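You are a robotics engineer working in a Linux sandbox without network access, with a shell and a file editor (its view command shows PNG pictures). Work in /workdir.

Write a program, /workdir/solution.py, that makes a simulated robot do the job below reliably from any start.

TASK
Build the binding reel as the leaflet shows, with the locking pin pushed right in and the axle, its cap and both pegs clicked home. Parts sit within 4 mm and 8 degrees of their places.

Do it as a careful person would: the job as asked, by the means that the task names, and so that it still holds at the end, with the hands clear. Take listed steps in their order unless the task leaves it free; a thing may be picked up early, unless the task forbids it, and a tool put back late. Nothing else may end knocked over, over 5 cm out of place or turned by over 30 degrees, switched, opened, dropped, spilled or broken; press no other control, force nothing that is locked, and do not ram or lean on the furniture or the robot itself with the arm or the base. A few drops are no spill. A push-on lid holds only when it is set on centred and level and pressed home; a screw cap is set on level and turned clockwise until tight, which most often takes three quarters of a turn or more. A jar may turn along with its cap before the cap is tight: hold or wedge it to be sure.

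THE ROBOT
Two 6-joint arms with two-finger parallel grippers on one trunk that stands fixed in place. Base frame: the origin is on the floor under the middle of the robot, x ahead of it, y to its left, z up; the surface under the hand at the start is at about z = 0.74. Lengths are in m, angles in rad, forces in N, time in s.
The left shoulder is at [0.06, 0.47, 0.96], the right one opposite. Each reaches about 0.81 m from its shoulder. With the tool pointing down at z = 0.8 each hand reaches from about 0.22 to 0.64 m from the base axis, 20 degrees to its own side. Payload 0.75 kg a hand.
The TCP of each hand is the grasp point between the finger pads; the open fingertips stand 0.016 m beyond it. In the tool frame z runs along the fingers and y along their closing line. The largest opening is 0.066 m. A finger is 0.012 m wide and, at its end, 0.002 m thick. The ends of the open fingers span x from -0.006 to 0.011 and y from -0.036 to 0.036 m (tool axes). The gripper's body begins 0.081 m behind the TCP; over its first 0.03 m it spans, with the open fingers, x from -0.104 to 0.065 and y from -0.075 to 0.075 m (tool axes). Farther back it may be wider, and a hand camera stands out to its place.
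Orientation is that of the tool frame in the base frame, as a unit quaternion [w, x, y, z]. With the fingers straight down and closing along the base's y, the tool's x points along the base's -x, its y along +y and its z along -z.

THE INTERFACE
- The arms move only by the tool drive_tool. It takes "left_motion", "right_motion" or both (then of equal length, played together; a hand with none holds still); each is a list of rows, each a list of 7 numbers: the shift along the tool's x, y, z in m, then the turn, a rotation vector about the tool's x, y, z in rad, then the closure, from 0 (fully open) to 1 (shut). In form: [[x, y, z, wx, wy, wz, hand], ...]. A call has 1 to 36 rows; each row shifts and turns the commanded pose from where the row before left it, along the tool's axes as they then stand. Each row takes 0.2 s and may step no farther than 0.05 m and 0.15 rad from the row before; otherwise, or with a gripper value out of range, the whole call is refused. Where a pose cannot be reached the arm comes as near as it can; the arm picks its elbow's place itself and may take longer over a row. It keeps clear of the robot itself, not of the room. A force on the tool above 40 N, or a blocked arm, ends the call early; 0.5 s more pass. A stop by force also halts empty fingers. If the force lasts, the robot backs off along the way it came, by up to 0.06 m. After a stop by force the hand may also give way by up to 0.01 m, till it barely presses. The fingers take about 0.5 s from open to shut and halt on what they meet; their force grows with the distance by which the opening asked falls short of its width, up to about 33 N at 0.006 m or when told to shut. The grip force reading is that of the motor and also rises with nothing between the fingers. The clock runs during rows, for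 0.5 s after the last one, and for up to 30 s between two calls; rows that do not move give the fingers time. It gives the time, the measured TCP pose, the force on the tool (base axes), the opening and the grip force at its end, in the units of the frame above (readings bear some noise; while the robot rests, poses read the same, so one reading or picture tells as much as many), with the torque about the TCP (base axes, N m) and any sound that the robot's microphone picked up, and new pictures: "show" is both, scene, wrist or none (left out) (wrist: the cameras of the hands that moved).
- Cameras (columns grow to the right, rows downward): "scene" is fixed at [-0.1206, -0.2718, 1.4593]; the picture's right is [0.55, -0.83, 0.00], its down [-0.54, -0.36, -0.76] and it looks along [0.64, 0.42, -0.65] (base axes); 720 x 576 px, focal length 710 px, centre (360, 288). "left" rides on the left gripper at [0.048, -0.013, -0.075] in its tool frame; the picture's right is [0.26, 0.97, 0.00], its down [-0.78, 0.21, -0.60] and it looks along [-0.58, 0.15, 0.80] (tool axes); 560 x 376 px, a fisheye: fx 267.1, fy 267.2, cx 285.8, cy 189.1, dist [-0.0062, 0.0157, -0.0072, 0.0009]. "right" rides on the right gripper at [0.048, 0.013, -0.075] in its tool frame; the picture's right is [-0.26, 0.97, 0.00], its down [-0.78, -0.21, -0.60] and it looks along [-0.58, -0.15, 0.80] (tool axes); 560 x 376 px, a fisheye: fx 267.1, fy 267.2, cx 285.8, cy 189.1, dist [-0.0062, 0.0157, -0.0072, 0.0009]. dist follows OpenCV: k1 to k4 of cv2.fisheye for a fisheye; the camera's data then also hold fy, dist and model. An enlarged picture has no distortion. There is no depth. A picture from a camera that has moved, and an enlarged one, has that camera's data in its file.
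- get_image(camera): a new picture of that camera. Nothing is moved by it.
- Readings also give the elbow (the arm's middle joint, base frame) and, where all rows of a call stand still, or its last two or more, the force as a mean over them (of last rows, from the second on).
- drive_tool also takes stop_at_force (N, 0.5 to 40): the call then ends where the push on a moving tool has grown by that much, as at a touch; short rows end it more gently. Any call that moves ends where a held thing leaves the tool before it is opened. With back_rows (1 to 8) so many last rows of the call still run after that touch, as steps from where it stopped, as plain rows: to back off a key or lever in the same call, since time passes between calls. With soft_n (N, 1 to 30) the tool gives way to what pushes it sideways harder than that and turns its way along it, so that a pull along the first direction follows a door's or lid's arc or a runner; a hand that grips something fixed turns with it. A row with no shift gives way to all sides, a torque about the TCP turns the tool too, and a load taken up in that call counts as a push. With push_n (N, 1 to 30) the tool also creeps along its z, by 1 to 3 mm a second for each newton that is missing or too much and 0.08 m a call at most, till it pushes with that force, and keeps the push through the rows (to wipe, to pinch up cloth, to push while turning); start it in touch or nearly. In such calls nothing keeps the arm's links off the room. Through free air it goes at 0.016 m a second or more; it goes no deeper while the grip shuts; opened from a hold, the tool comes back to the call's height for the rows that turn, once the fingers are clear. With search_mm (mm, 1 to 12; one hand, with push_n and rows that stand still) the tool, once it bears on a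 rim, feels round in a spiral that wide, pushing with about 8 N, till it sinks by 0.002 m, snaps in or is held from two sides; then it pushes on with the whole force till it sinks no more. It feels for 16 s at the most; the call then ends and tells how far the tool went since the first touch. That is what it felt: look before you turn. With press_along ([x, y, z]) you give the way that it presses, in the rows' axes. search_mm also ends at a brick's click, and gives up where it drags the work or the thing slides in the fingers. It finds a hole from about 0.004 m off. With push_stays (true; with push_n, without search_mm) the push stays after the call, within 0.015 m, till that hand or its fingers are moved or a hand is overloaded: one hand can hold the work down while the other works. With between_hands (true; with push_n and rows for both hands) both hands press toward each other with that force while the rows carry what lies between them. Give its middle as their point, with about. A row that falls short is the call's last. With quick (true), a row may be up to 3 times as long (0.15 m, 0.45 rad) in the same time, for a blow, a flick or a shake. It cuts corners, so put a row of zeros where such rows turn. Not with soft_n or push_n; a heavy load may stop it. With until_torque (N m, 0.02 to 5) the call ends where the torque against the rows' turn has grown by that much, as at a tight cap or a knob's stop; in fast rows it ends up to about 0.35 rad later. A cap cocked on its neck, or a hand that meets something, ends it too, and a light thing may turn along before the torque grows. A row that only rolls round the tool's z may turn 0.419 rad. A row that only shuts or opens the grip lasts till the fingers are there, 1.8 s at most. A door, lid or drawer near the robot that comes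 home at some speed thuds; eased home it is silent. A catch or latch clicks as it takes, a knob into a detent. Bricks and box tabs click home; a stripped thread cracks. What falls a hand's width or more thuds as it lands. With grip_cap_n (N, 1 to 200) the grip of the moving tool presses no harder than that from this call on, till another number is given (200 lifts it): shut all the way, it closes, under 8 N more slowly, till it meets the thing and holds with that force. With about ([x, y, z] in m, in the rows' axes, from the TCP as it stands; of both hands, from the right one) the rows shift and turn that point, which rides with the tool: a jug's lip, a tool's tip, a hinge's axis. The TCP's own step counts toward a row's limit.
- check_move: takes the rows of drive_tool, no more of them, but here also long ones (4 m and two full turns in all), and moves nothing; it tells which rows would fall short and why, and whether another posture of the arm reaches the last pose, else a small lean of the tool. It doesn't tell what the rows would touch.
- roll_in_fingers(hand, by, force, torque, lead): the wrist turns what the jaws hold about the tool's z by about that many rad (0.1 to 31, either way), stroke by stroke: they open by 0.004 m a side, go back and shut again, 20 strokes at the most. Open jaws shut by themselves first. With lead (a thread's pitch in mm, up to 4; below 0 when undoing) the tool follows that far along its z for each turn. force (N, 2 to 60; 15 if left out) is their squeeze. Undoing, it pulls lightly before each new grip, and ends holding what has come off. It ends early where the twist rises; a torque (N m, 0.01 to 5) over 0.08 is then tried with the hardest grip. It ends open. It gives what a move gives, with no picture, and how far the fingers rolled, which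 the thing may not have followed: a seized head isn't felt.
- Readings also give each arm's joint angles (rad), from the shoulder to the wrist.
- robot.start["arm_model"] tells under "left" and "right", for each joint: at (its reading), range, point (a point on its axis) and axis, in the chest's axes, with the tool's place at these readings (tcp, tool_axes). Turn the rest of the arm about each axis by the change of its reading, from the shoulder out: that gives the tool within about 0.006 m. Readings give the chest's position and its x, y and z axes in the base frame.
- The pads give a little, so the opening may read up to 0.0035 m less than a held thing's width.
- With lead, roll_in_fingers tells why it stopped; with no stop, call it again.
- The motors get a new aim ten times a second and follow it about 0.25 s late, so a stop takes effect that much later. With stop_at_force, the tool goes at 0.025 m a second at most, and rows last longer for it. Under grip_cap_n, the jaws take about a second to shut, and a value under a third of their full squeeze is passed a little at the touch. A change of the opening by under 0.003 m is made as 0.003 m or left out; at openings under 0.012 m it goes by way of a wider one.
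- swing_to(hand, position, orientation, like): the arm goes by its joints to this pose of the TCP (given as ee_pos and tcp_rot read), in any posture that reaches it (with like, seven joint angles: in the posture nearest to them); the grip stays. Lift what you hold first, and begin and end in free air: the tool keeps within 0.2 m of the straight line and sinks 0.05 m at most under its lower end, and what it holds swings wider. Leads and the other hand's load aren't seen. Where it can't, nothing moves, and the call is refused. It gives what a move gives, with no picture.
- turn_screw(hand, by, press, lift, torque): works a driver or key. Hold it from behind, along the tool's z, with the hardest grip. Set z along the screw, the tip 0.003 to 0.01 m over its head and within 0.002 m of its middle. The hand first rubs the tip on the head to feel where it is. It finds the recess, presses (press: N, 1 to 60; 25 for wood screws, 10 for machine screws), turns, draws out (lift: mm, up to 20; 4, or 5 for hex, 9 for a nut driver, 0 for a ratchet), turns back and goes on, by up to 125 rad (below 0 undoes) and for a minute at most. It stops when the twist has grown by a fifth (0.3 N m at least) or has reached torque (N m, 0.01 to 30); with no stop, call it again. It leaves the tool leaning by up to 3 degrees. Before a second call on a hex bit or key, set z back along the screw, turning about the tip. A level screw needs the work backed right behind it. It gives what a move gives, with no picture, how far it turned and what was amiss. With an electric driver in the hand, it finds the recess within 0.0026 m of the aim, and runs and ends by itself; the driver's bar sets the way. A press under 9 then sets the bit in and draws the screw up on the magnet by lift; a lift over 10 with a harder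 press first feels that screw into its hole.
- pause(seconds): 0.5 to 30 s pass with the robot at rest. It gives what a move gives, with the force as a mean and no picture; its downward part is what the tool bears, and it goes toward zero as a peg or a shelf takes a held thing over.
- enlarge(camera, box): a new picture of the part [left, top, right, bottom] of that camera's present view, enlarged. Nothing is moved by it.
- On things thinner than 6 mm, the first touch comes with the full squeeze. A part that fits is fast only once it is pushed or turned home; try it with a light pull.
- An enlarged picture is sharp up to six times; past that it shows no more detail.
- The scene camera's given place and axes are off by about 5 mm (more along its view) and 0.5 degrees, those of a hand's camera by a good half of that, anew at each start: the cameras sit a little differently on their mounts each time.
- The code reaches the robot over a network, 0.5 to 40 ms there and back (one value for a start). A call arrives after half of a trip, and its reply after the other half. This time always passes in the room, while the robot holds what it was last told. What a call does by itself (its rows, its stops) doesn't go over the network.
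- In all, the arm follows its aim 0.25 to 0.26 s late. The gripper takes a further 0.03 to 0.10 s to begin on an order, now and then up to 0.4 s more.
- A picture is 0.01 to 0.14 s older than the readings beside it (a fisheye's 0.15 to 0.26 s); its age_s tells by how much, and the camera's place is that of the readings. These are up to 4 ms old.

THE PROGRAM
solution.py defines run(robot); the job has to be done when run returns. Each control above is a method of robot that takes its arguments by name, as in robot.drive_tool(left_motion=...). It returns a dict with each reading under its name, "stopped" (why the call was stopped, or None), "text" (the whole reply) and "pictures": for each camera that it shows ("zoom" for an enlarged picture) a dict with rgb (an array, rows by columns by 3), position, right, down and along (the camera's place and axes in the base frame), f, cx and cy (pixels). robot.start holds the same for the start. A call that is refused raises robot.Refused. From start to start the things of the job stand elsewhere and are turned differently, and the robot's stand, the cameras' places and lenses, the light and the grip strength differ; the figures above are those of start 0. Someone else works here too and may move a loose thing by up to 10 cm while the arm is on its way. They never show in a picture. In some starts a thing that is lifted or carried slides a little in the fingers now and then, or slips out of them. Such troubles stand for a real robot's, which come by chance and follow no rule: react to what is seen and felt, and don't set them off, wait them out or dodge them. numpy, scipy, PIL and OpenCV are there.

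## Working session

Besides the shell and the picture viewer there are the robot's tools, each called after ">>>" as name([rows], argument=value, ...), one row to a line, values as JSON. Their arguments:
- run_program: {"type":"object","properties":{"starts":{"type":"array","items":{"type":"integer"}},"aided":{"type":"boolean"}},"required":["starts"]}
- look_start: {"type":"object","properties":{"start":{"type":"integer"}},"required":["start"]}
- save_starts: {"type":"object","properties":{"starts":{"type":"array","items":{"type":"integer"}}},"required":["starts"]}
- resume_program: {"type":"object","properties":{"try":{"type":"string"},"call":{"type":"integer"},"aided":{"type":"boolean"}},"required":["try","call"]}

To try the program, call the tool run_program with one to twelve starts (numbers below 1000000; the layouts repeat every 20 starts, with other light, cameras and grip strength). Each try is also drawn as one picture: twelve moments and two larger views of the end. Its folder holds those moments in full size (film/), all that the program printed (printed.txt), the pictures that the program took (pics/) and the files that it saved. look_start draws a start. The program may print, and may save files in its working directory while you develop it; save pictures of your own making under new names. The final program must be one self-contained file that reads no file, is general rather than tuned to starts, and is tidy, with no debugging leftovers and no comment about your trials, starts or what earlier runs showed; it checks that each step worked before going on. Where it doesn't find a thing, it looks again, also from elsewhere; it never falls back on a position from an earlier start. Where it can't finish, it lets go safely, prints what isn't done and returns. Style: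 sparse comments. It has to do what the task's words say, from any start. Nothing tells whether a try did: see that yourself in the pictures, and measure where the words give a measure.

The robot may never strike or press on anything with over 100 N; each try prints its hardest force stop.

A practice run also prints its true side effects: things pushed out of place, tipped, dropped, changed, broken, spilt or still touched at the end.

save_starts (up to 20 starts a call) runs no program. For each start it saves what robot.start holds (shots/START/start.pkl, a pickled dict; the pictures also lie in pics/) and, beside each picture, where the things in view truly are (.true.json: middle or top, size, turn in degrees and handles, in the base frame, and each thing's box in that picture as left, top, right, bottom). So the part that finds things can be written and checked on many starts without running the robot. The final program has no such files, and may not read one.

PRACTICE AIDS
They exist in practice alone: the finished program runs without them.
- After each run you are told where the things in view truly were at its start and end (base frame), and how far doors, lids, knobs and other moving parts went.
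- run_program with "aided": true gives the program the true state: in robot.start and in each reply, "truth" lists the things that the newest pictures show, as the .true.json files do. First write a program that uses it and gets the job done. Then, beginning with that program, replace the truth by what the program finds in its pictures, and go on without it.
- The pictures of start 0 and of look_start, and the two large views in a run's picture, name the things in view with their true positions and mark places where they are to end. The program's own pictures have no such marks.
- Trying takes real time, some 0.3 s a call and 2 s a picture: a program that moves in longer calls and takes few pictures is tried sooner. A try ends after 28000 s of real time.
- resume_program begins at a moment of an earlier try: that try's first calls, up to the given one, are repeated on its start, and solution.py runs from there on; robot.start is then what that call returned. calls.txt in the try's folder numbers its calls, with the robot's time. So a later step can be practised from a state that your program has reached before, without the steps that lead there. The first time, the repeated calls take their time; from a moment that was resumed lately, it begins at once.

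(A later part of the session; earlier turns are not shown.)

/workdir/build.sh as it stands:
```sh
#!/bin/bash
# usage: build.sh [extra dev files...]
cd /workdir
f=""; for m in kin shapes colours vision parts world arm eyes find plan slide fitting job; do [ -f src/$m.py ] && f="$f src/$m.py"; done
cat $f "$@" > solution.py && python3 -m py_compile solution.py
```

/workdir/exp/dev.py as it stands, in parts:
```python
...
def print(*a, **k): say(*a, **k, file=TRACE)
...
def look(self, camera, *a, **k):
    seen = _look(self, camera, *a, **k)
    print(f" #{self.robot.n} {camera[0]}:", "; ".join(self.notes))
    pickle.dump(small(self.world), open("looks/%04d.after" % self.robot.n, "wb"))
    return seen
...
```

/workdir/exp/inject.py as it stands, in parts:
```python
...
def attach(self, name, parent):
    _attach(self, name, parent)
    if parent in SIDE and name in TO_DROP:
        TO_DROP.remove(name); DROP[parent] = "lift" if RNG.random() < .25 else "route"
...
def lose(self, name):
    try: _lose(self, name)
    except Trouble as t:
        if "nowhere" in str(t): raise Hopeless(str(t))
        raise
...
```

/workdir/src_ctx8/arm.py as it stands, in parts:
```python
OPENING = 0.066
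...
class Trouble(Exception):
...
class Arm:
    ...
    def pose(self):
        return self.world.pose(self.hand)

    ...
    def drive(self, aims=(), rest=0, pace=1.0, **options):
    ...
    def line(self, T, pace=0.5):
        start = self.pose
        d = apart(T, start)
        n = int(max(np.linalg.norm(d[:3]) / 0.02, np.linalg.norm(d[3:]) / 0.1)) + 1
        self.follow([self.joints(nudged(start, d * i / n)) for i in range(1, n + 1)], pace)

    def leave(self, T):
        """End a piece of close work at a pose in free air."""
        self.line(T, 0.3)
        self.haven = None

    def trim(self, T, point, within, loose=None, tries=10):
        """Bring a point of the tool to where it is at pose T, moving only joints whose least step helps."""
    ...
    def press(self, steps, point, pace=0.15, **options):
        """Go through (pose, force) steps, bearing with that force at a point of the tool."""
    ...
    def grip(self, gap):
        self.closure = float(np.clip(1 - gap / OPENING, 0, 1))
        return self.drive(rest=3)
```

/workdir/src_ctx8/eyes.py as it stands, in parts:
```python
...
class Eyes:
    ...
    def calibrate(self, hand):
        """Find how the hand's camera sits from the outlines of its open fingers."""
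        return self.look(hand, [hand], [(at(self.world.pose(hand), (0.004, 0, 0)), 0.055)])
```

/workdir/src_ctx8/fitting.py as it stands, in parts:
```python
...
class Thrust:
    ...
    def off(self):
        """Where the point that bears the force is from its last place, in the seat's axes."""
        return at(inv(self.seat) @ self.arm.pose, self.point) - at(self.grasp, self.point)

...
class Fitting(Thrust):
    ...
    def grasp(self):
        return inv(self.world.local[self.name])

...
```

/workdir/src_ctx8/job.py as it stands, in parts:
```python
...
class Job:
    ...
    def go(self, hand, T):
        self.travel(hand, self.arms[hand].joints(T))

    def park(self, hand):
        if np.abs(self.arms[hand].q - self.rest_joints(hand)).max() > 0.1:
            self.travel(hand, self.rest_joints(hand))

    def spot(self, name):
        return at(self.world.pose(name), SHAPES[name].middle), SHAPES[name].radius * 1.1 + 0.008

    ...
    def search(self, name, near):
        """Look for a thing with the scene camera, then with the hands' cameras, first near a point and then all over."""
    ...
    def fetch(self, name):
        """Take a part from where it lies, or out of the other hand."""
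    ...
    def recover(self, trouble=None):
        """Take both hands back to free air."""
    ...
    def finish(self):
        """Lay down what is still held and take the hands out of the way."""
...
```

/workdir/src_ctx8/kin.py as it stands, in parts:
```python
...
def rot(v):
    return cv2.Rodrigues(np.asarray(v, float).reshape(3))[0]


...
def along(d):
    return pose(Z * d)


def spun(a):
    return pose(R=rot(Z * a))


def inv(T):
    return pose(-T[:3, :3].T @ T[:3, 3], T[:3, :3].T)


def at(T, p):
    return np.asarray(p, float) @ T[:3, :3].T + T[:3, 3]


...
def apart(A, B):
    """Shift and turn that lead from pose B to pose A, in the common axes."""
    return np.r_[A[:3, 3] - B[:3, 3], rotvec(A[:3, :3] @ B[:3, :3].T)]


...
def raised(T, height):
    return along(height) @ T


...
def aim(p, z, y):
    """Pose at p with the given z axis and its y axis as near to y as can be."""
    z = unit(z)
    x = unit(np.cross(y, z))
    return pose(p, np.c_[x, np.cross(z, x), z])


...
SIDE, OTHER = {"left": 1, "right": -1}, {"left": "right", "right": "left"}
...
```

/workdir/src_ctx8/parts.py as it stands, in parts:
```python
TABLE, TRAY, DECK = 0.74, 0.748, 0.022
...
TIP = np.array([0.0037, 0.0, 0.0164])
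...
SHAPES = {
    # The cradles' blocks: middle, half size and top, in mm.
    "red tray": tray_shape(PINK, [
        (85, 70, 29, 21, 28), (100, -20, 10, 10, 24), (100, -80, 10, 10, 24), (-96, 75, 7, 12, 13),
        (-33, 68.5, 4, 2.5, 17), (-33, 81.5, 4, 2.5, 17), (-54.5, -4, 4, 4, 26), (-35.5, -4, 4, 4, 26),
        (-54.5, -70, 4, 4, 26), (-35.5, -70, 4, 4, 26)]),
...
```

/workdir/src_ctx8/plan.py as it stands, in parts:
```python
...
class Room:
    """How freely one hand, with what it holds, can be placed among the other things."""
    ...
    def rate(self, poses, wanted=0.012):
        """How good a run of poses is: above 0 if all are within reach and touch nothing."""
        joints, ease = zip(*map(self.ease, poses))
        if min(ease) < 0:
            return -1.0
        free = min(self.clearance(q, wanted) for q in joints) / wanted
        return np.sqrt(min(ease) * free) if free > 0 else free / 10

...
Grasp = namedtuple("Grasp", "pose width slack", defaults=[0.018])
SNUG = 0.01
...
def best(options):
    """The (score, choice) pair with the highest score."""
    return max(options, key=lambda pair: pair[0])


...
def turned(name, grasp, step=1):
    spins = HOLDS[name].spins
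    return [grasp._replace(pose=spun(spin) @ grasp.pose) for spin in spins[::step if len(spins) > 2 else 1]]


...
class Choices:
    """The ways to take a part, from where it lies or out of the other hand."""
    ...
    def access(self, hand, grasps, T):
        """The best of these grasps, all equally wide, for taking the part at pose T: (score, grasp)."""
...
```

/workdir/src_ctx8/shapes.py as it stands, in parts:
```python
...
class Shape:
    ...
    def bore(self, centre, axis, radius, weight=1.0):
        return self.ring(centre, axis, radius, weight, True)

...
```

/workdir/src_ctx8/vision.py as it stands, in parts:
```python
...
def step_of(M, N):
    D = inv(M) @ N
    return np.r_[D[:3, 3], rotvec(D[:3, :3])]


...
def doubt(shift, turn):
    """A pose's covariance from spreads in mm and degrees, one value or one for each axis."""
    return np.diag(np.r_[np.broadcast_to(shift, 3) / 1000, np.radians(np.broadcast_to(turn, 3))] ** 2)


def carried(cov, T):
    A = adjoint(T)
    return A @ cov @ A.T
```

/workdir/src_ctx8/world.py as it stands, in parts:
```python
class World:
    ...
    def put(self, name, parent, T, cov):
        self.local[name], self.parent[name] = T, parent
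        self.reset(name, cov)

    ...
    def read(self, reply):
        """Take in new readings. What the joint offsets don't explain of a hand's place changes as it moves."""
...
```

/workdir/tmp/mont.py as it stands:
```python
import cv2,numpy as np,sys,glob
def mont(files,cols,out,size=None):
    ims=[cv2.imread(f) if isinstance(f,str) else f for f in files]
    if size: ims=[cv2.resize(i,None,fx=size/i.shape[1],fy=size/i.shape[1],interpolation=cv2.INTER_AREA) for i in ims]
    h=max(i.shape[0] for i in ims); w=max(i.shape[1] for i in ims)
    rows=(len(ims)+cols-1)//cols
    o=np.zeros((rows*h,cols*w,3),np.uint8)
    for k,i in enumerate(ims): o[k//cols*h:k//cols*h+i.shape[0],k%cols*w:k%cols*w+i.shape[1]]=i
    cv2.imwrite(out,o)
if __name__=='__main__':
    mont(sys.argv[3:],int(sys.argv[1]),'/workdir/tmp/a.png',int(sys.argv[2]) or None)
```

View /workdir/tmp/b.png

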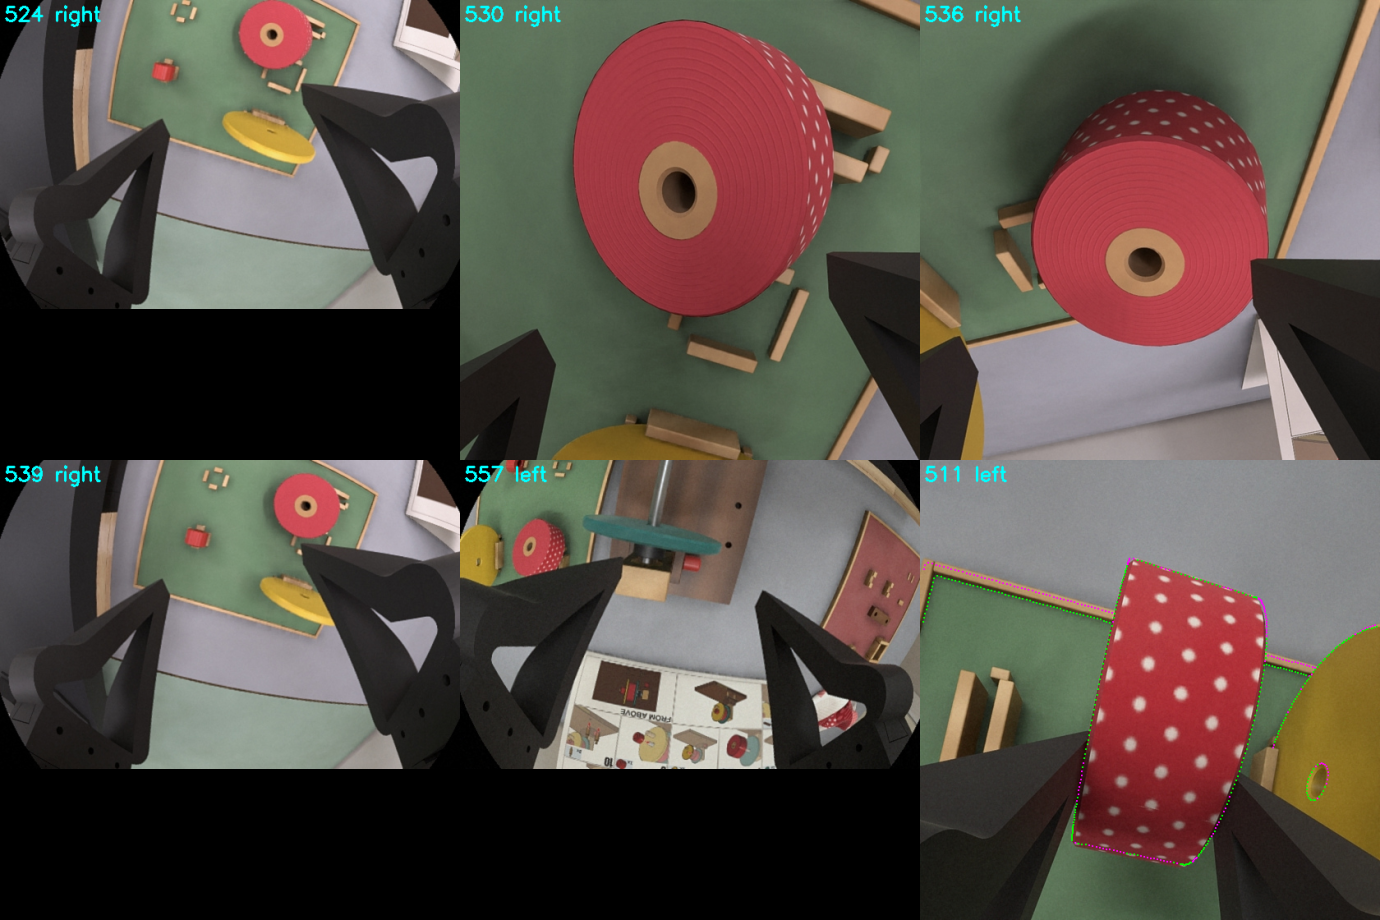

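View /workdir/tmp/a.png

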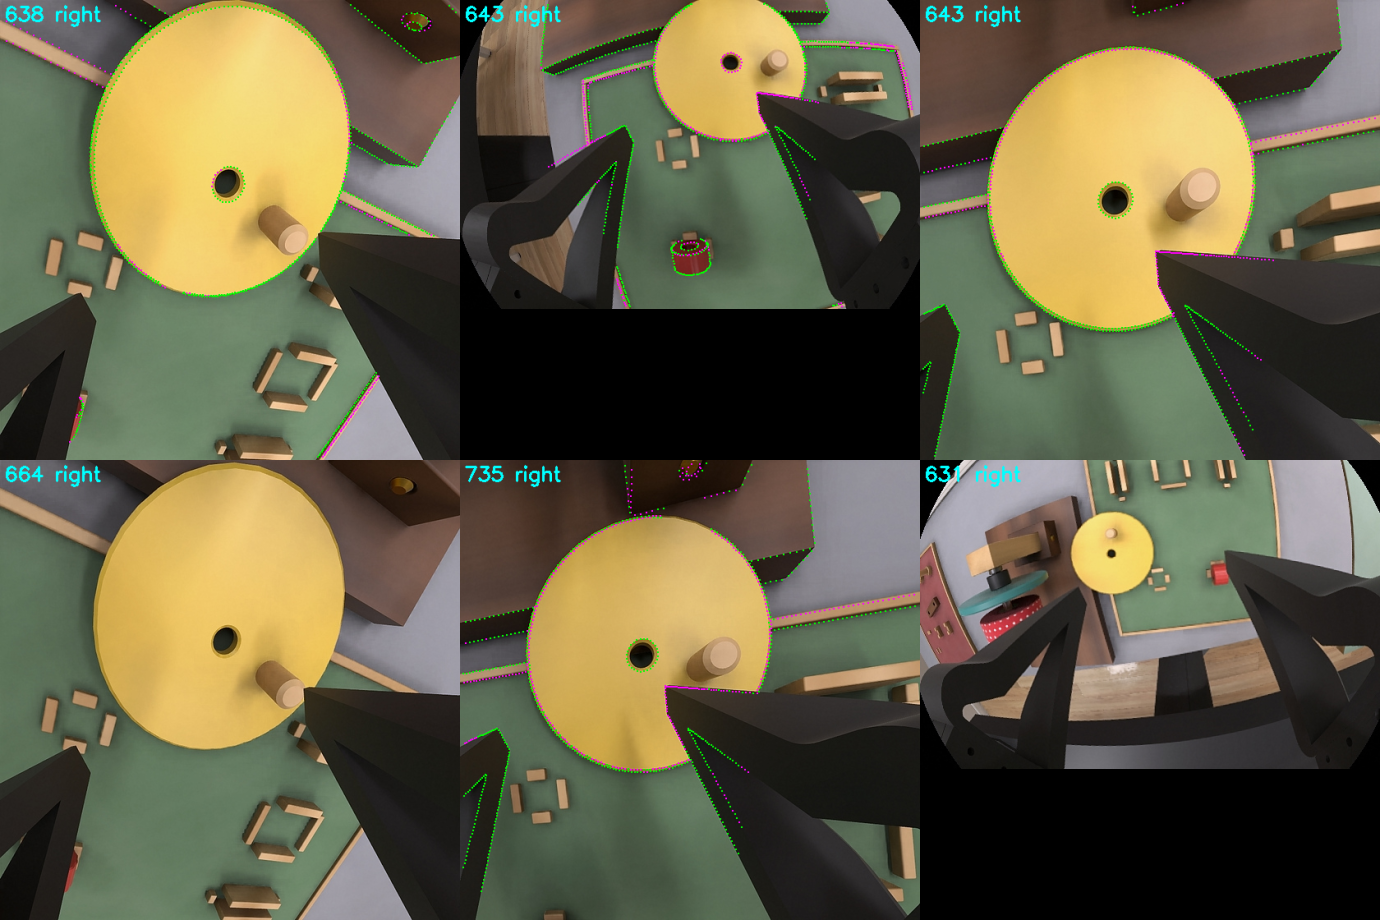

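```bash
cd /workdir; cat exp/bore.py; grep -h -E "BORE|RESULT|trial" runs/039*/trace.txt runs/039*/printed.txt | cut -c1-200 | head -50; sed -n '/fetch crank disc from None/,$p' runs/041_start63/trace.txt | head -12 | cut -c1-200; cat src/shapes.py
```

```text
def _run(robot):
    job = Job(robot); world = job.world
    start = int(os.getcwd().split("start")[-1])
    if start % 2:
        for n, r, h in (("plain disc", .055, .004), ("roll", .0377, .016), ("crank disc", .055, .004)):
            HOLDS[n].spare[:] = [g for face in (1, -1) for g in grasps((-r / 2 - .002, 0, face * h), -face * Z, Y, X, (0,), .0035, r - .001, SNUG)]
            HOLDS[n].spare[:] = [g._replace(pose=pose(at(g.pose, TIP) - g.pose[:3, 2] * -.0003) @ pose(R=g.pose[:3, :3] @ rot(Y * .45)) @ pose(-TIP - X * -.0048)) for g in HOLDS[n].spare]
    Choices.worth = lambda self, hand, i, passes=2: 1.0 if i < 2 else 0.05
    job.survey()
    for name in ("plain disc", "roll", "crank disc")[::1 if start % 4 < 2 else -1]:
        try:
            job.fetch(name); hand = world.parent[name]; arm = job.arms[hand]
            B = world.pose("base"); room = Room(world, hand); R = SHAPES[name].corners[:, 0].max(); G = inv(world.local[name])
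            opts = []
            for yaw in np.arange(12) * np.pi / 6:
                for flip in (1, -1):
                    for spin in np.arange(12) * np.pi / 6:
                        T = pose(at(B, (.05, 0, DECK))) @ spun(yaw) @ pose(R=rot(Y * (np.pi / 2 + flip * .8))) @ spun(spin)
                        T = raised(T, at(B, (0, 0, DECK))[2] + .01 - at(T, SHAPES[name].corners)[:, 2].min()) @ G
                        opts.append((room.rate([T, raised(T, .05)], .005) * (2 - T[2, 2]), T))
            score, T = best(opts); print("lay", name, score)
            job.go(hand, raised(T, .05)); arm.line(T); arm.grip(.066); arm.line(T @ along(-.05)); arm.line(raised(arm.pose, .05))
            job.lose(name)
            for k in range(3):
                try:
                    job.fetch(name); break
                except Trouble as t:
                    job.recover(t); job.lose(name)
            if world.parent[name] in SIDE:
                print("GOT", name, world.gap[world.parent[name]]); say("GOT", name, k)
                job.fetch(name); say("PASSED", name)
                job.put_down(world.parent[name], name)
        except Trouble as t:
            job.recover(t); say("trouble", name, t); job.finish()
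            if world.parent[name] is None and world.pose(name)[2, 3] < .8: break
        stamp(job, name)
fetch crank disc from None right 0.03 [ 0.16  0.27 -0.95]
 #585 r: crank disc 0.85/0.77/603 1.2mm 0.5d
  trim 0.8192349689999753
  gap 0.0484 off [ 0.89  1.67 -0.47 -0.14  0.21 -0.05]
 #602 r: crank disc 0.78/0.70/446 1.0mm 2.8d
  in hand [ 0.11 -0.47  0.97 -2.77  0.24 -0.39]
  TRUE crank disc age 0 [-134.3   246.07  -54.  ] tilt 157 base [0.443, 0.128, 0.766] 176.0
== crank disc call 602 t 915.3 real 1517 cpu 220
Traceback (most recent call last):
  File "solution.py", line 2289, in run
    _run(robot)
    ~~~~^^^^^^^


Solid = namedtuple("Solid", "planes colour points middle radius")


class Shape:
    """Convex solids that hide things, and the lines, rings and tubes that show as edges."""

    def __init__(self, tolerance=0.0001):
        self.solids, self.lines, self.rings, self.tubes, self.tolerance = [], [], [], [], tolerance

    def hull(self, points, colour):
        points = np.asarray(points, float)
        planes = np.unique(ConvexHull(points).equations.round(6), axis=0)
        middle = points.mean(0)
        self.solids.append(Solid(planes, colour, points, middle, np.linalg.norm(points - middle, axis=1).max()))
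        return self

    def path(self, points, weight=1.0, hole=False):
        points = np.asarray(points, float)
        self.lines += [(a, b, weight, hole) for a, b in zip(points[:-1], points[1:])]
        return self

    def frame(self, x, y, z, weight=1.0, hole=False):
        return self.path([(x[i], y[j], z) for i, j in ((0, 0), (1, 0), (1, 1), (0, 1), (0, 0))], weight, hole)

    def block(self, x, y, z, colour):
        return self.hull([(a, b, c) for a in x for b in y for c in z], colour)

    def beam(self, a, b, half):
        corners = aim((0, 0, 0), b - a, (0.6, 0.8, 0.01))[:3, :2] @ [[1, 1, -1, -1], [1, -1, 1, -1]] * half
        return self.hull(np.vstack([a + corners.T, b + corners.T]), BLACK)

    def box(self, x, y, z, colour, foot=1.0, top=1.0, sides=1.0):
        self.block(x, y, z, colour).frame(x, y, z[1], top).frame(x, y, z[0], foot)
        for a in x:
            for b in y:
                self.path([(a, b, z[0]), (a, b, z[1])], sides)
        return self

    def ring(self, centre, axis, radius, weight=1.0, hole=False):
        u = unit(np.cross(axis, X if abs(axis[0]) < 0.9 else Y))
        self.rings.append((np.asarray(centre, float), u * radius, np.cross(axis, u) * radius, weight, hole))
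        return self

    def bore(self, centre, axis, radius, weight=1.0):
        return self.ring(centre, axis, radius, weight, True)

    def rod(self, z, radius, colour, bevel=(0, 0), ends=(1.0, 1.0), centre=(0, 0)):
        """A cylinder along z with bevelled ends; `ends` weighs the edges at either end."""
        c = np.r_[centre, 0.0]
        profile = [(z[0], radius - bevel[0]), (z[0] + bevel[0], radius), (z[1] - bevel[1], radius),
                   (z[1], radius - bevel[1])]
        a = np.linspace(0, 2 * np.pi, 32 if radius > 0.02 else 16, endpoint=False)
        self.hull([c + (r * np.cos(t), r * np.sin(t), h) for h, r in set(profile) for t in a], colour)
        for (h, r), weight in dict(zip(profile, np.repeat(ends, 2))).items():
            self.ring(c + Z * h, Z, r, weight)
        self.tubes.append((c, profile[1][0], profile[2][0], radius))
        return self

    @cached_property
    def corners(self):
        return np.vstack([s.points for s in self.solids])

    @cached_property
    def middle(self):
        return (self.corners.min(0) + self.corners.max(0)) / 2

    @cached_property
    def radius(self):
        return np.linalg.norm(self.corners - self.middle, axis=1).max()

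    def edges(self, eye, step):
        """Points on the edges as seen from `eye`: place, direction, weight, hole flag, edge number."""
        lines = list(self.lines)
        for c, z0, z1, radius in self.tubes:
            e = (eye - c)[:2]
            d = np.hypot(*e)
            if d > 1.2 * radius:
                for k in (1, -1):
                    a = np.arctan2(e[1], e[0]) + k * np.arccos(radius / d)
                    p = c + radius * np.array([np.cos(a), np.sin(a), 0])
                    lines.append((p + Z * z0, p + Z * z1, 1.0, False))
        out = []
        for a, b, weight, hole in lines:
            n = int(np.clip(np.linalg.norm(b - a) / step, 2, 150))
            t = (np.arange(n)[:, None] + 0.75) / (n + 0.5)
            out.append(np.c_[a + t * (b - a), np.tile(np.r_[unit(b - a), weight, hole, len(out)], (n, 1))])
        for c, u, v, weight, hole in self.rings:
            n = int(np.clip(2 * np.pi * np.linalg.norm(u) / step, 12, 240))
            t = np.arange(n)[:, None] * 2 * np.pi / n
            out.append(np.c_[c + np.cos(t) * u + np.sin(t) * v, unit(np.cos(t) * v - np.sin(t) * u),
                             np.tile([weight, hole, len(out)], (n, 1))])
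        out = np.vstack(out)
        out = out[out[:, 6] > 0]
        return out[:, :3], out[:, 3:6], out[:, 6], out[:, 7] > 0, out[:, 8].astype(int)

    def first_hit(self, eye, rays):
        """Distance along each ray to the shape (inf if missed) and the colour that it meets."""
        best, colour = np.full(len(rays), np.inf), np.zeros(len(rays), int)
        to = np.array([s.middle for s in self.solids]) - eye
        near = (to ** 2).sum(1) - np.maximum(rays @ to.T, 0) ** 2 < [s.radius ** 2 for s in self.solids]
        for k in np.flatnonzero(near.any(0)):
            planes, i = self.solids[k].planes, np.flatnonzero(near[:, k])
            slope = rays[i] @ planes[:, :3].T
            t = -(planes[:, :3] @ eye + planes[:, 3]) / np.where(np.abs(slope) < 1e-9, 1e-9, slope)
            enter = np.where(slope < -1e-9, t, -np.inf).max(1)
            leave = np.where(slope > -1e-9, t, np.inf).min(1)
            hit = (enter < leave) & (enter > 0) & (enter < best[i])
            best[i[hit]], colour[i[hit]] = enter[hit], self.solids[k].colour
        return best, colour

    def clearance(self, points, far=0.05):
        """A lower bound on each point's distance from the shape, below 0 inside and `far` at the most."""
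        out = np.full(len(points), far)
        for s in self.solids:
            i = np.flatnonzero(((points - s.middle) ** 2).sum(1) < (s.radius + far) ** 2)
            if len(i):
                out[i] = np.minimum(out[i], (points[i] @ s.planes[:, :3].T + s.planes[:, 3]).max(1))
        return out

    @cached_property
    def skin(self):
        """Points spread over the surface."""
        points = []
        for s in self.solids:
            for a, b, c in s.points[ConvexHull(s.points).simplices]:
                n = int(np.linalg.norm([b - a, c - a, c - b], axis=1).max() / 0.01) + 1
                u, v = np.nonzero(np.add.outer(range(n + 1), range(n + 1)) <= n)
                points.append(a + np.outer(u / n, b - a) + np.outer(v / n, c - a))
        points = np.vstack(points)
        points = points[np.argsort(-np.linalg.norm(points - points.mean(0), axis=1))]
        return points[np.unique(np.floor(points / 0.009), axis=0, return_index=True)[1]]
```

```bash
cd /workdir; cat > exp/bore.py <<'EOF'

def _run(robot):
    job = Job(robot); world = job.world
    start = int(os.getcwd().split("start")[-1]); rng = np.random.default_rng(start)
    for hand in SIDE:
        job.arms[hand].grip(OPENING); job.eyes.calibrate(hand)
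    job.search("green tray", (0.45, -0.1)); world.put("red tray", None, pose((0, 0.63, 0)) @ world.pose("green tray"), doubt(1, 1))
    job.search("base", (0.45, 0.2))
    name, radius, half = ("roll", .0377, .016) if start % 3 == 0 else ("plain disc", .055, .004)
    Choices.worth = lambda self, hand, i, passes=2: float(hand == "right")
    job.fetch(name); hand = world.parent[name]; arm = job.arms[hand]
    B = world.pose("base"); room = Room(world, hand); G = inv(world.local[name])
    opts = []
    for yaw in np.arange(12) * np.pi / 6:
        for flip in (1, -1):
            for spin in np.arange(12) * np.pi / 6:
                T = pose(at(B, (.05, 0, DECK))) @ spun(yaw) @ pose(R=rot(Y * (np.pi / 2 + flip * .8))) @ spun(spin)
                T = raised(T, at(B, (0, 0, DECK))[2] + .01 - at(T, SHAPES[name].corners)[:, 2].min()) @ G
                opts.append((room.rate([T, raised(T, .05)], .005) * (2 - T[2, 2]), T))
    score, T = best(opts); print("lay", name, score)
    job.go(hand, raised(T, .05)); arm.line(T); arm.grip(.066); arm.line(T @ along(-.05)); arm.line(raised(arm.pose, .05))
    job.lose(name)
    variants = [(t, f, p) for t in (.45, .62, .8) for f in (6, 12, 200) for p in (3, 7)]
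    for k in rng.permutation(len(variants))[:10]:
        tilt, force, push = variants[k]
        try:
            gs = [Grasp(aim((-radius / 2 - 0.002, 0, face * (half - 0.0038)), -face * Z, k * X) @ pose(R=rot(Y * tilt)) @ pose(0.0042 * X - TIP), radius - 0.006, SNUG) for face in (1, -1) for k in (1, -1)]
            score, (hand, g) = best((s, (h, g)) for h in SIDE for g0 in gs for s, g in [Choices(world, name).access(h, turned(name, g0), world.pose(name))])
            arm = job.arms[hand]; job.park(OTHER[hand]); grasp, width, slack = g
            arm.grip(width + slack)
            job.go(hand, world.pose(name) @ grasp @ along(-0.05))
            if not job.eyes.look(hand, [name], [job.spot(name)]): raise Trouble("not seen")
            T = world.pose(name) @ grasp; down = np.sign(world.pose(name)[2, 2]) * -world.pose(name)[:3, 2]
            arm.line(pose(-0.009 * down) @ T, 0.3)
            arm.trim(pose(-0.0055 * down) @ T, TIP, 0.0007)
            r = arm.press([(pose(-0.002 * down) @ T, 0 * Z), (T, push * down)], TIP)
            C = pose(TIP - 0.0042 * X); off = lambda: (np.array([grasp[:3, 0], grasp[:3, 1]]) @ world.pose(name)[:3, :3].T @ apart(arm.pose @ C, T @ C)[:3] * 1000).round(1).tolist() + [round(-down @ apart(arm.pose @ C, T @ C)[:3] * 1000, 1)]
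            o1 = off(); arm.closure = 1.0; arm.drive(rest=6, grip_cap_n=force); gaps = [arm.gap]; o2 = off(); T1 = arm.pose
            res = "miss"
            if abs(arm.gap - width) < .005:
                try:
                    world.attach(name, hand); res = "lift"
                    arm.leave(raised(arm.pose, .04)); gaps.append(arm.gap); res = "wait"
                    world.read(job.robot.pause(seconds=15)); gaps.append(arm.gap)
                    if arm.gap < .02: raise Trouble("gone")
                    res = "turn"; H = arm.pose; M = pose(job.spot(name)[0])
                    arm.line(raised(M @ pose(R=rot(.5 * H[:3, 1])) @ inv(M) @ H, .03)); gaps.append(arm.gap)
                    arm.line(H); gaps.append(arm.gap); res = "OK" if arm.gap > .02 else "late"
                    arm.line(raised(T1, .001), .3)
                except Trouble as t: pass
            arm.closure = float(1 - (width + slack) / .066); arm.drive(rest=3, grip_cap_n=200)
            world.put(name, None, T @ inv(grasp), carried(doubt((5, 5, 2), 2), pose(R=(T @ inv(grasp))[:3, :3].T)))
            arm.leave(raised(arm.pose, .05))
            print("RESULT", name, hand, variants[k], res, (np.array(gaps) * 1000).round(1), o1, o2)
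        except Trouble as t:
            job.recover(t); job.lose(name)
    job.finish()
EOF
./build.sh exp/dev.py exp/bore.py
```

```text
(no output)
```

>>> run_program(starts=[20,21,22,23,25,28], aided=true)

```text
start 20: the program ran to its end; ended at 557 s after 252 calls; force stops 0; side effects: none; picture: runs/042_start20/film.png
truly, at the start (base frame, m): reel base middle [0.465, 0.23, 0.766], turned -24.0 degrees; reel post middle [0.579, 0.61, 0.808], turned -96.0 degrees; locking pin middle [0.432, 0.616, 0.757], turned -90.0 degrees; spacer middle [0.421, -0.079, 0.761], turned -161.0 degrees; plain disc middle [0.565, -0.047, 0.803], turned -164.0 degrees; binding roll middle [0.567, -0.114, 0.786], turned -161.0 degrees; crank disc middle [0.569, -0.195, 0.803], turned 92.0 degrees; guide bar middle [0.524, 0.49, 0.754], turned -90.0 degrees; reel axle middle [0.449, 0.513, 0.765], turned -91.0 degrees; axle cap middle [0.423, -0.161, 0.762], turned 95.0 degrees; guide peg middle [0.594, 0.52, 0.776], turned -90.0 degrees; guide peg middle [0.594, 0.46, 0.776], turned -90.0 degrees; green parts tray middle [0.492, -0.13, 0.755], turned -89.0 degrees; binding reel leaflet middle [0.795, 0.184, 0.873], turned -97.0 degrees
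truly, at the end (base frame, m): reel base middle [0.465, 0.23, 0.766], turned -24.0 degrees; reel post middle [0.579, 0.61, 0.808], turned -96.0 degrees; locking pin middle [0.432, 0.616, 0.757], turned -90.0 degrees; spacer middle [0.421, -0.079, 0.761], turned 165.0 degrees; plain disc middle [0.515, 0.157, 0.766], turned 93.0 degrees; binding roll middle [0.567, -0.114, 0.786], turned 165.0 degrees; crank disc middle [0.569, -0.195, 0.803], turned 91.0 degrees; guide bar middle [0.524, 0.49, 0.754], turned -90.0 degrees; reel axle middle [0.449, 0.513, 0.765], turned -91.0 degrees; axle cap middle [0.423, -0.161, 0.762], turned 94.0 degrees; guide peg middle [0.594, 0.52, 0.776], turned -90.0 degrees; guide peg middle [0.594, 0.46, 0.776], turned -90.0 degrees; red parts tray middle [0.494, 0.541, 0.754], turned -90.0 degrees
END

start 21: the program ran to its end; ended at 563 s after 235 calls; force stops 0; side effects: none; picture: runs/042_start21/film.png
truly, at the start (base frame, m): reel base middle [0.451, 0.174, 0.766], turned 27.0 degrees; reel post middle [0.538, 0.56, 0.808], turned -99.0 degrees; locking pin middle [0.392, 0.573, 0.757], turned -93.0 degrees; spacer middle [0.383, -0.095, 0.761], turned -170.0 degrees; plain disc middle [0.53, -0.084, 0.803], turned -173.0 degrees; binding roll middle [0.522, -0.151, 0.786], turned -170.0 degrees; crank disc middle [0.512, -0.231, 0.803], turned 83.0 degrees; guide bar middle [0.468, 0.49, 0.754], turned -17.0 degrees; reel axle middle [0.403, 0.469, 0.765], turned -94.0 degrees; axle cap middle [0.373, -0.177, 0.762], turned 86.0 degrees; guide peg middle [0.548, 0.469, 0.776], turned -93.0 degrees; guide peg middle [0.545, 0.409, 0.776], turned -93.0 degrees; green parts tray middle [0.446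, -0.156, 0.755], turned -97.0 degrees
truly, at the end (base frame, m): reel base middle [0.451, 0.174, 0.766], turned 27.0 degrees; reel post middle [0.538, 0.56, 0.808], turned -99.0 degrees; locking pin middle [0.392, 0.573, 0.757], turned -93.0 degrees; spacer middle [0.383, -0.095, 0.761], turned -7.0 degrees; plain disc middle [0.53, -0.084, 0.803], turned -170.0 degrees; binding roll middle [0.459, 0.176, 0.778], turned 53.0 degrees; crank disc middle [0.512, -0.231, 0.803], turned 83.0 degrees; guide bar middle [0.468, 0.49, 0.754], turned -17.0 degrees; reel axle middle [0.403, 0.469, 0.765], turned -94.0 degrees; axle cap middle [0.373, -0.177, 0.762], turned 111.0 degrees; guide peg middle [0.548, 0.469, 0.776], turned -93.0 degrees; guide peg middle [0.545, 0.409, 0.776], turned -93.0 degrees; red parts tray middle [0.45, 0.495, 0.754], turned -93.0 degrees
END

start 22: the program ran to its end; ended at 550 s after 222 calls; force stops 0; side effects: none; picture: runs/042_start22/film.png
truly, at the start (base frame, m): reel base middle [0.41, 0.207, 0.766], turned 170.0 degrees; reel post middle [0.545, 0.542, 0.808], turned -111.0 degrees; locking pin middle [0.405, 0.586, 0.757], turned -105.0 degrees; spacer middle [0.359, -0.111, 0.761], turned -153.0 degrees; plain disc middle [0.497, -0.059, 0.803], turned -156.0 degrees; binding roll middle [0.508, -0.125, 0.786], turned -153.0 degrees; crank disc middle [0.522, -0.205, 0.803], turned 100.0 degrees; guide bar middle [0.442, 0.477, 0.754], turned -109.0 degrees; reel axle middle [0.393, 0.482, 0.765], turned -106.0 degrees; axle cap middle [0.373, -0.192, 0.762], turned 103.0 degrees; guide peg middle [0.535, 0.451, 0.776], turned -105.0 degrees; guide peg middle [0.519, 0.393, 0.776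], turned -105.0 degrees; green parts tray middle [0.437, -0.151, 0.755], turned -80.0 degrees
truly, at the end (base frame, m): reel base middle [0.41, 0.207, 0.766], turned 170.0 degrees; reel post middle [0.545, 0.542, 0.808], turned -111.0 degrees; locking pin middle [0.405, 0.586, 0.757], turned -105.0 degrees; spacer middle [0.359, -0.112, 0.761], turned 10.0 degrees; plain disc middle [0.351, 0.217, 0.766], turned 97.0 degrees; binding roll middle [0.508, -0.125, 0.786], turned 176.0 degrees; crank disc middle [0.522, -0.205, 0.803], turned 100.0 degrees; guide bar middle [0.442, 0.477, 0.754], turned -109.0 degrees; reel axle middle [0.393, 0.482, 0.765], turned -106.0 degrees; axle cap middle [0.373, -0.192, 0.762], turned 102.0 degrees; guide peg middle [0.535, 0.451, 0.776], turned -105.0 degrees; guide peg middle [0.519, 0.393, 0.776], turned -105.0 degrees; red parts tray middle [0.444, 0.497, 0.754], turned -105.0 degrees
END

start 23: the program ran to its end; ended at 90 s after 47 calls; force stops 0; side effects: br flange is still touched; picture: runs/042_start23/film.png
truly, at the start (base frame, m): reel base middle [0.545, 0.229, 0.766], turned 104.0 degrees; reel post middle [0.577, 0.607, 0.808], turned -101.0 degrees; locking pin middle [0.431, 0.625, 0.757], turned -95.0 degrees; spacer middle [0.412, -0.056, 0.761], turned -163.0 degrees; plain disc middle [0.557, -0.028, 0.803], turned -166.0 degrees; binding roll middle [0.557, -0.095, 0.786], turned -163.0 degrees; crank disc middle [0.556, -0.176, 0.803], turned 90.0 degrees; guide bar middle [0.511, 0.492, 0.754], turned -95.0 degrees; reel axle middle [0.439, 0.521, 0.765], turned -96.0 degrees; axle cap middle [0.411, -0.138, 0.762], turned 93.0 degrees; guide peg middle [0.584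, 0.516, 0.776], turned -95.0 degrees; guide peg middle [0.578, 0.456, 0.776], turned -95.0 degrees; green parts tray middle [0.482, -0.108, 0.755], turned -90.0 degrees; red parts tray middle [0.486, 0.545, 0.754], turned -95.0 degrees
truly, at the end (base frame, m): reel base middle [0.545, 0.229, 0.766], turned 104.0 degrees; reel post middle [0.577, 0.607, 0.808], turned -101.0 degrees; locking pin middle [0.431, 0.625, 0.757], turned -95.0 degrees; spacer middle [0.412, -0.056, 0.761], turned 167.0 degrees; plain disc middle [0.556, -0.028, 0.846], turned 58.0 degrees; binding roll middle [0.557, -0.095, 0.786], turned 166.0 degrees; crank disc middle [0.556, -0.176, 0.803], turned 90.0 degrees; guide bar middle [0.511, 0.492, 0.754], turned -95.0 degrees; reel axle middle [0.439, 0.521, 0.765], turned -96.0 degrees; axle cap middle [0.411, -0.138, 0.762], turned 92.0 degrees; guide peg middle [0.584, 0.516, 0.776], turned -95.0 degrees; guide peg middle [0.578, 0.456, 0.776], turned -95.0 degrees; green parts tray middle [0.482, -0.108, 0.755], turned -90.0 degrees; red parts tray middle [0.486, 0.545, 0.754], turned -95.0 degrees; binding reel leaflet middle [0.827, 0.244, 0.873], turned -97.0 degrees
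FAILED <run_path>.Trouble: the right hand can't reach that far

start 25: the program ran to its end; ended at 549 s after 241 calls; force stops 0; side effects: none; picture: runs/042_start25/film.png
truly, at the start (base frame, m): reel base middle [0.507, 0.109, 0.766], turned 45.0 degrees; reel post middle [0.581, 0.513, 0.808], turned -99.0 degrees; locking pin middle [0.434, 0.527, 0.757], turned -93.0 degrees; spacer middle [0.424, -0.138, 0.761], turned -163.0 degrees; plain disc middle [0.569, -0.109, 0.803], turned -166.0 degrees; binding roll middle [0.569, -0.176, 0.786], turned -163.0 degrees; crank disc middle [0.569, -0.257, 0.803], turned 90.0 degrees; guide bar middle [0.513, 0.421, 0.754], turned -129.0 degrees; reel axle middle [0.445, 0.423, 0.765], turned -94.0 degrees; axle cap middle [0.424, -0.22, 0.762], turned 93.0 degrees; guide peg middle [0.59, 0.422, 0.776], turned -93.0 degrees; guide peg middle [0.587, 0.362, 0.776], turned -93.0 degrees; green parts tray middle [0.494, -0.19, 0.755], turned -90.0 degrees
truly, at the end (base frame, m): reel base middle [0.507, 0.109, 0.766], turned 45.0 degrees; reel post middle [0.581, 0.513, 0.808], turned -99.0 degrees; locking pin middle [0.434, 0.527, 0.757], turned -93.0 degrees; spacer middle [0.424, -0.138, 0.761], turned 166.0 degrees; plain disc middle [0.567, 0.135, 0.766], turned 89.0 degrees; binding roll middle [0.569, -0.176, 0.786], turned 166.0 degrees; crank disc middle [0.569, -0.257, 0.803], turned 90.0 degrees; guide bar middle [0.513, 0.421, 0.754], turned -129.0 degrees; reel axle middle [0.445, 0.423, 0.765], turned -94.0 degrees; axle cap middle [0.424, -0.22, 0.762], turned 92.0 degrees; guide peg middle [0.59, 0.422, 0.776], turned -93.0 degrees; guide peg middle [0.587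, 0.362, 0.776], turned -93.0 degrees; red parts tray middle [0.492, 0.448, 0.754], turned -93.0 degrees
END

start 28: the program ran to its end; ended at 505 s after 242 calls; force stops 0; side effects: none; picture: runs/042_start28/film.png
truly, at the start (base frame, m): reel base middle [0.428, 0.116, 0.766], turned 142.0 degrees; reel post middle [0.524, 0.511, 0.808], turned -98.0 degrees; locking pin middle [0.377, 0.521, 0.757], turned -92.0 degrees; spacer middle [0.374, -0.138, 0.761], turned -163.0 degrees; plain disc middle [0.519, -0.109, 0.803], turned -166.0 degrees; binding roll middle [0.519, -0.176, 0.786], turned -163.0 degrees; crank disc middle [0.519, -0.257, 0.803], turned 90.0 degrees; guide bar middle [0.475, 0.457, 0.754], turned 20.0 degrees; reel axle middle [0.391, 0.417, 0.765], turned -93.0 degrees; axle cap middle [0.374, -0.22, 0.762], turned 93.0 degrees; guide peg middle [0.536, 0.42, 0.776], turned -92.0 degrees; guide peg middle [0.534, 0.36, 0.776], turned -92.0 degrees; green parts tray middle [0.444, -0.19, 0.755], turned -90.0 degrees
truly, at the end (base frame, m): reel base middle [0.429, 0.116, 0.766], turned 142.0 degrees; reel post middle [0.524, 0.511, 0.808], turned -98.0 degrees; locking pin middle [0.377, 0.521, 0.757], turned -92.0 degrees; spacer middle [0.374, -0.138, 0.761], turned 167.0 degrees; plain disc middle [0.395, 0.147, 0.766], turned 52.0 degrees; binding roll middle [0.519, -0.176, 0.786], turned 167.0 degrees; crank disc middle [0.519, -0.257, 0.803], turned 90.0 degrees; guide bar middle [0.475, 0.457, 0.754], turned 20.0 degrees; reel axle middle [0.391, 0.417, 0.765], turned -93.0 degrees; axle cap middle [0.374, -0.22, 0.762], turned 92.0 degrees; guide peg middle [0.536, 0.42, 0.776], turned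 -92.0 degrees; guide peg middle [0.534, 0.36, 0.776], turned -92.0 degrees; red parts tray middle [0.436, 0.444, 0.754], turned -92.0 degrees
END
```

```bash
cd /workdir; for r in runs/042*; do grep -H -E "RESULT|Trying" $r/trace.txt | cut -c10-200; done | sed 's/trace.txt:RESULT//' | sort -k2,2 -t'(' 
```

```text
start20/ plain disc left (0.45, 12, 3) lift [50.3] [-0.6, 0.3, np.float64(-0.5)] [-0.1, 0.9, np.float64(-0.5)]
start28/ plain disc left (0.45, 12, 3) lift [50.] [2.4, -2.7, np.float64(1.7)] [1.4, -2.1, np.float64(0.6)]
start28/ plain disc left (0.45, 12, 7) lift [54.] [-1.6, -0.7, np.float64(-0.3)] [-1.3, 0.1, np.float64(-0.8)]
start25/ plain disc left (0.45, 12, 7) wait [51.6  0.   0. ] [1.1, -0.9, np.float64(1.2)] [0.5, -1.9, np.float64(0.0)]
start22/ plain disc left (0.45, 12, 7) wait [52.1 27.5  0. ] [-1.8, 0.4, np.float64(-0.0)] [-1.5, 1.3, np.float64(-0.3)]
start20/ plain disc left (0.45, 200, 3) OK [47.9 47.9 47.9 47.9 47.9] [0.0, -1.9, np.float64(0.4)] [1.8, -2.5, np.float64(1.4)]
start28/ plain disc left (0.45, 200, 3) OK [48.4 48.  48.  48.  48. ] [-0.2, 0.8, np.float64(0.2)] [1.2, 0.1, np.float64(1.2)]
start21/ roll left (0.45, 200, 3) turn [32.  31.  30.7] [1.6, -1.0, np.float64(2.2)] [1.3, -1.4, np.float64(1.9)]
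start21/ roll left (0.45, 200, 7) OK [32.5 31.  31.  31.  31. ] [0.0, 0.7, np.float64(0.4)] [0.2, 1.0, np.float64(0.3)]
start25/ plain disc left (0.45, 200, 7) OK [48.4 47.8 47.8 47.8 47.8] [2.4, 0.2, np.float64(0.9)] [2.7, 0.2, np.float64(1.2)]
start22/ plain disc left (0.45, 200, 7) lift [48.6] [-0.6, 0.7, np.float64(0.4)] [-0.2, 0.9, np.float64(1.1)]
start28/ plain disc left (0.45, 6, 3) lift [51.2] [-0.3, -0.2, np.float64(0.6)] [-0.4, 0.9, np.float64(0.2)]
start20/ plain disc left (0.45, 6, 3) lift [51.3] [0.4, -1.6, np.float64(-0.4)] [0.2, -2.1, np.float64(-0.9)]
start21/ roll left (0.45, 6, 3) miss [37.] [-0.1, -0.7, np.float64(1.1)] [0.5, -0.3, np.float64(1.0)]
start20/ plain disc left (0.45, 6, 7) lift [51.7] [-0.3, -1.4, np.float64(-0.1)] [-0.7, -1.6, np.float64(-0.5)]
start28/ plain disc left (0.62, 12, 3) lift [49.6] [0.2, -0.9, np.float64(1.0)] [0.6, -1.3, np.float64(0.6)]
start25/ plain disc left (0.62, 12, 7) OK [50.8 48.4 48.4 48.4 48.4] [0.2, -0.8, np.float64(0.1)] [0.7, -0.1, np.float64(-0.7)]
start22/ plain disc left (0.62, 12, 7) OK [51.9 48.2 48.2 48.2 48.2] [-0.3, 0.3, np.float64(0.6)] [-0.5, 0.2, np.float64(-0.5)]
start28/ plain disc left (0.62, 12, 7) turn [50.6 48.4 48.4] [0.0, 0.6, np.float64(0.8)] [0.1, 0.1, np.float64(-0.1)]
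start21/ roll left (0.62, 12, 7) wait [34.8  3.5  0. ] [1.0, 0.6, np.float64(0.6)] [1.4, 0.0, np.float64(-0.0)]
start20/ plain disc left (0.62, 12, 7) wait [51.9 25.3  0. ] [-0.6, -0.9, np.float64(-0.9)] [-0.6, 0.9, np.float64(-1.2)]
start20/ plain disc left (0.62, 200, 3) OK [47.9 47.9 47.9 47.9 47.9] [-0.3, -0.5, np.float64(1.3)] [-0.6, -1.3, np.float64(1.1)]
start25/ plain disc left (0.62, 200, 3) lift [48.4] [1.0, 1.3, np.float64(0.9)] [0.8, 1.3, np.float64(0.7)]
start21/ roll left (0.62, 200, 7) OK [31.8 31.5 31.5 31.5 31.5] [-0.2, -0.0, np.float64(1.9)] [-0.5, 0.2, np.float64(1.0)]
start22/ plain disc left (0.62, 200, 7) lift [48.6] [-0.2, 0.8, np.float64(0.2)] [0.3, 1.0, np.float64(0.4)]
start25/ plain disc left (0.62, 200, 7) lift [48.8] [0.4, -1.5, np.float64(0.5)] [0.1, -1.4, np.float64(0.0)]
start25/ plain disc left (0.62, 6, 3) lift [50.] [0.8, -0.1, np.float64(0.8)] [0.9, 0.0, np.float64(0.3)]
start21/ roll left (0.62, 6, 3) wait [34.3 14.5  0. ] [0.7, -0.4, np.float64(0.2)] [0.4, -0.0, np.float64(-0.4)]
start28/ plain disc left (0.62, 6, 3) wait [50.8 22.8  0. ] [0.5, 1.3, np.float64(0.1)] [0.4, 1.2, np.float64(-0.4)]
start22/ plain disc left (0.62, 6, 3) wait [51.  25.5  0. ] [0.8, -0.2, np.float64(1.0)] [0.3, -0.7, np.float64(-0.2)]
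start21/ roll left (0.62, 6, 7) wait [36.5 17.5  0. ] [0.1, -0.6, np.float64(0.7)] [0.3, 0.3, np.float64(0.7)]
start22/ plain disc left (0.62, 6, 7) wait [52.8 28.2  0. ] [-0.0, -0.5, np.float64(0.4)] [-0.1, -0.5, np.float64(-0.4)]
start20/ plain disc left (0.62, 6, 7) wait [54.  24.5  0. ] [-1.0, -0.7, np.float64(0.4)] [-1.3, -1.9, np.float64(0.2)]
start22/ plain disc left (0.8, 12, 3) OK [49.1 48.6 48.4 48.4 48.4] [1.4, 0.9, np.float64(1.7)] [1.1, 1.9, np.float64(1.3)]
start25/ plain disc left (0.8, 12, 3) lift [49.4] [1.3, 0.3, np.float64(1.8)] [2.1, 0.2, np.float64(1.5)]
start21/ roll left (0.8, 12, 3) wait [33.5  0.   0. ] [1.3, 1.1, np.float64(1.9)] [1.5, 1.3, np.float64(1.4)]
start20/ plain disc left (0.8, 12, 7) lift [50.3] [0.6, 1.9, np.float64(0.7)] [1.0, 0.1, np.float64(-0.4)]
start21/ roll left (0.8, 12, 7) wait [33.5  2.7  0. ] [0.8, 0.9, np.float64(1.3)] [1.1, 0.9, np.float64(1.2)]
start22/ plain disc left (0.8, 12, 7) wait [53.  31.9  0. ] [0.4, 0.8, np.float64(1.7)] [0.4, 0.5, np.float64(1.2)]
start22/ plain disc left (0.8, 200, 3) OK [48.  47.7 47.7 47.7 47.7] [1.6, -0.2, np.float64(2.4)] [1.6, 0.3, np.float64(2.1)]
start25/ plain disc left (0.8, 200, 3) lift [48.] [1.3, 0.1, np.float64(1.1)] [1.7, -0.8, np.float64(1.5)]
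start20/ plain disc left (0.8, 200, 7) OK [47.9 47.9 47.9 47.9 47.9] [0.9, -1.2, np.float64(1.6)] [1.2, -2.1, np.float64(0.8)]
start28/ plain disc left (0.8, 200, 7) lift [48.6] [0.7, 0.3, np.float64(0.9)] [0.9, 0.4, np.float64(0.8)]
start21/ roll left (0.8, 6, 3) wait [36.2 12.5  0. ] [1.7, -0.0, np.float64(2.8)] [1.8, 0.0, np.float64(2.3)]
start25/ plain disc left (0.8, 6, 3) wait [50.2 27.2  0.6] [1.0, 0.7, np.float64(1.8)] [1.2, -0.1, np.float64(1.6)]
start22/ plain disc left (0.8, 6, 3) wait [53.  33.9  0. ] [0.8, 0.6, np.float64(1.2)] [0.8, 1.3, np.float64(1.0)]
start28/ plain disc left (0.8, 6, 3) wait [54.  29.2  0. ] [1.3, 0.0, np.float64(2.1)] [1.6, -0.9, np.float64(1.7)]
start25/ plain disc left (0.8, 6, 7) wait [51.2 29.6  0. ] [0.9, 0.4, np.float64(1.6)] [1.1, -1.7, np.float64(1.0)]
start20/ plain disc left (0.8, 6, 7) wait [51.7 25.1  0. ] [0.7, 0.4, np.float64(0.9)] [0.7, 0.8, np.float64(0.5)]
start28/ plain disc left (0.8, 6, 7) wait [53.8 29.8  0. ] [1.4, -0.6, np.float64(1.3)] [1.2, -1.9, np.float64(1.1)]
```

```bash
cd /workdir; python3 - <<'EOF'
s=open('exp/bore.py').read()
s=s.replace("variants = [(t, f, p) for t in (.45, .62, .8) for f in (6, 12, 200) for p in (3, 7)]","variants = [(t, f, r) for t in (.4, .62) for f in (14, 200) for r in (-.03, .04, .08)]")
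s=s.replace("[:10]:",":").replace("tilt, force, push = variants[k]","tilt, force, roll = variants[k]; push = 4")
s=s.replace("Grasp(aim((-radius / 2 - 0.002, 0, face * (half - 0.0038)), -face * Z, k * X) @","Grasp(pose((-.0055, 0, face * (half - 0.0038)), rot(-Y * face * roll)) @ aim((-radius / 2 + .0035, 0, 0), -face * Z, k * X) @")
s=s.replace("arm.drive(rest=6, grip_cap_n=force); gaps","arm.drive(rest=6 if force > 50 else 16, grip_cap_n=force); gaps")
s=s.replace("seconds=15","seconds=5").replace("round(-down @ apart(arm.pose @ C, T @ C)[:3] * 1000, 1)","round(float(-down @ apart(arm.pose @ C, T @ C)[:3]) * 1000, 1)")
s=s.replace("o1, o2)","o1, o2, 'rot', (step_of(T, T1)[3:] * 57).round(1), 'rimside', np.sign(grasp[:3, 1] @ grasp[:3, 3]))")
open('exp/bore.py','w').write(s)
EOF
./build.sh exp/dev.py exp/bore.py; python3 - <<'EOF'
exec(open('/workdir/tmp/lib.py').read())
for face in (1,-1):
    radius,half,roll,tilt,k=.055,.004,.08,.62,1
    G=pose((-.0055, 0, face * (half - 0.0038)), rot(-Y * face * roll)) @ aim((-radius / 2 + .0035, 0, 0), -face * Z, k * X) @ pose(R=rot(Y * tilt)) @ pose(0.0042 * X - TIP)
    print(face,[at(G,TIP-.0042*X+s*.024*Y)*1000 for s in (1,-1)])
EOF
```

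```text
1 [array([-5.5,  0. ,  0.2]), array([-53.35,   0.  ,  -3.64])]
-1 [array([-5.5,  0. , -0.2]), array([-53.35,   0.  ,   3.64])]
```

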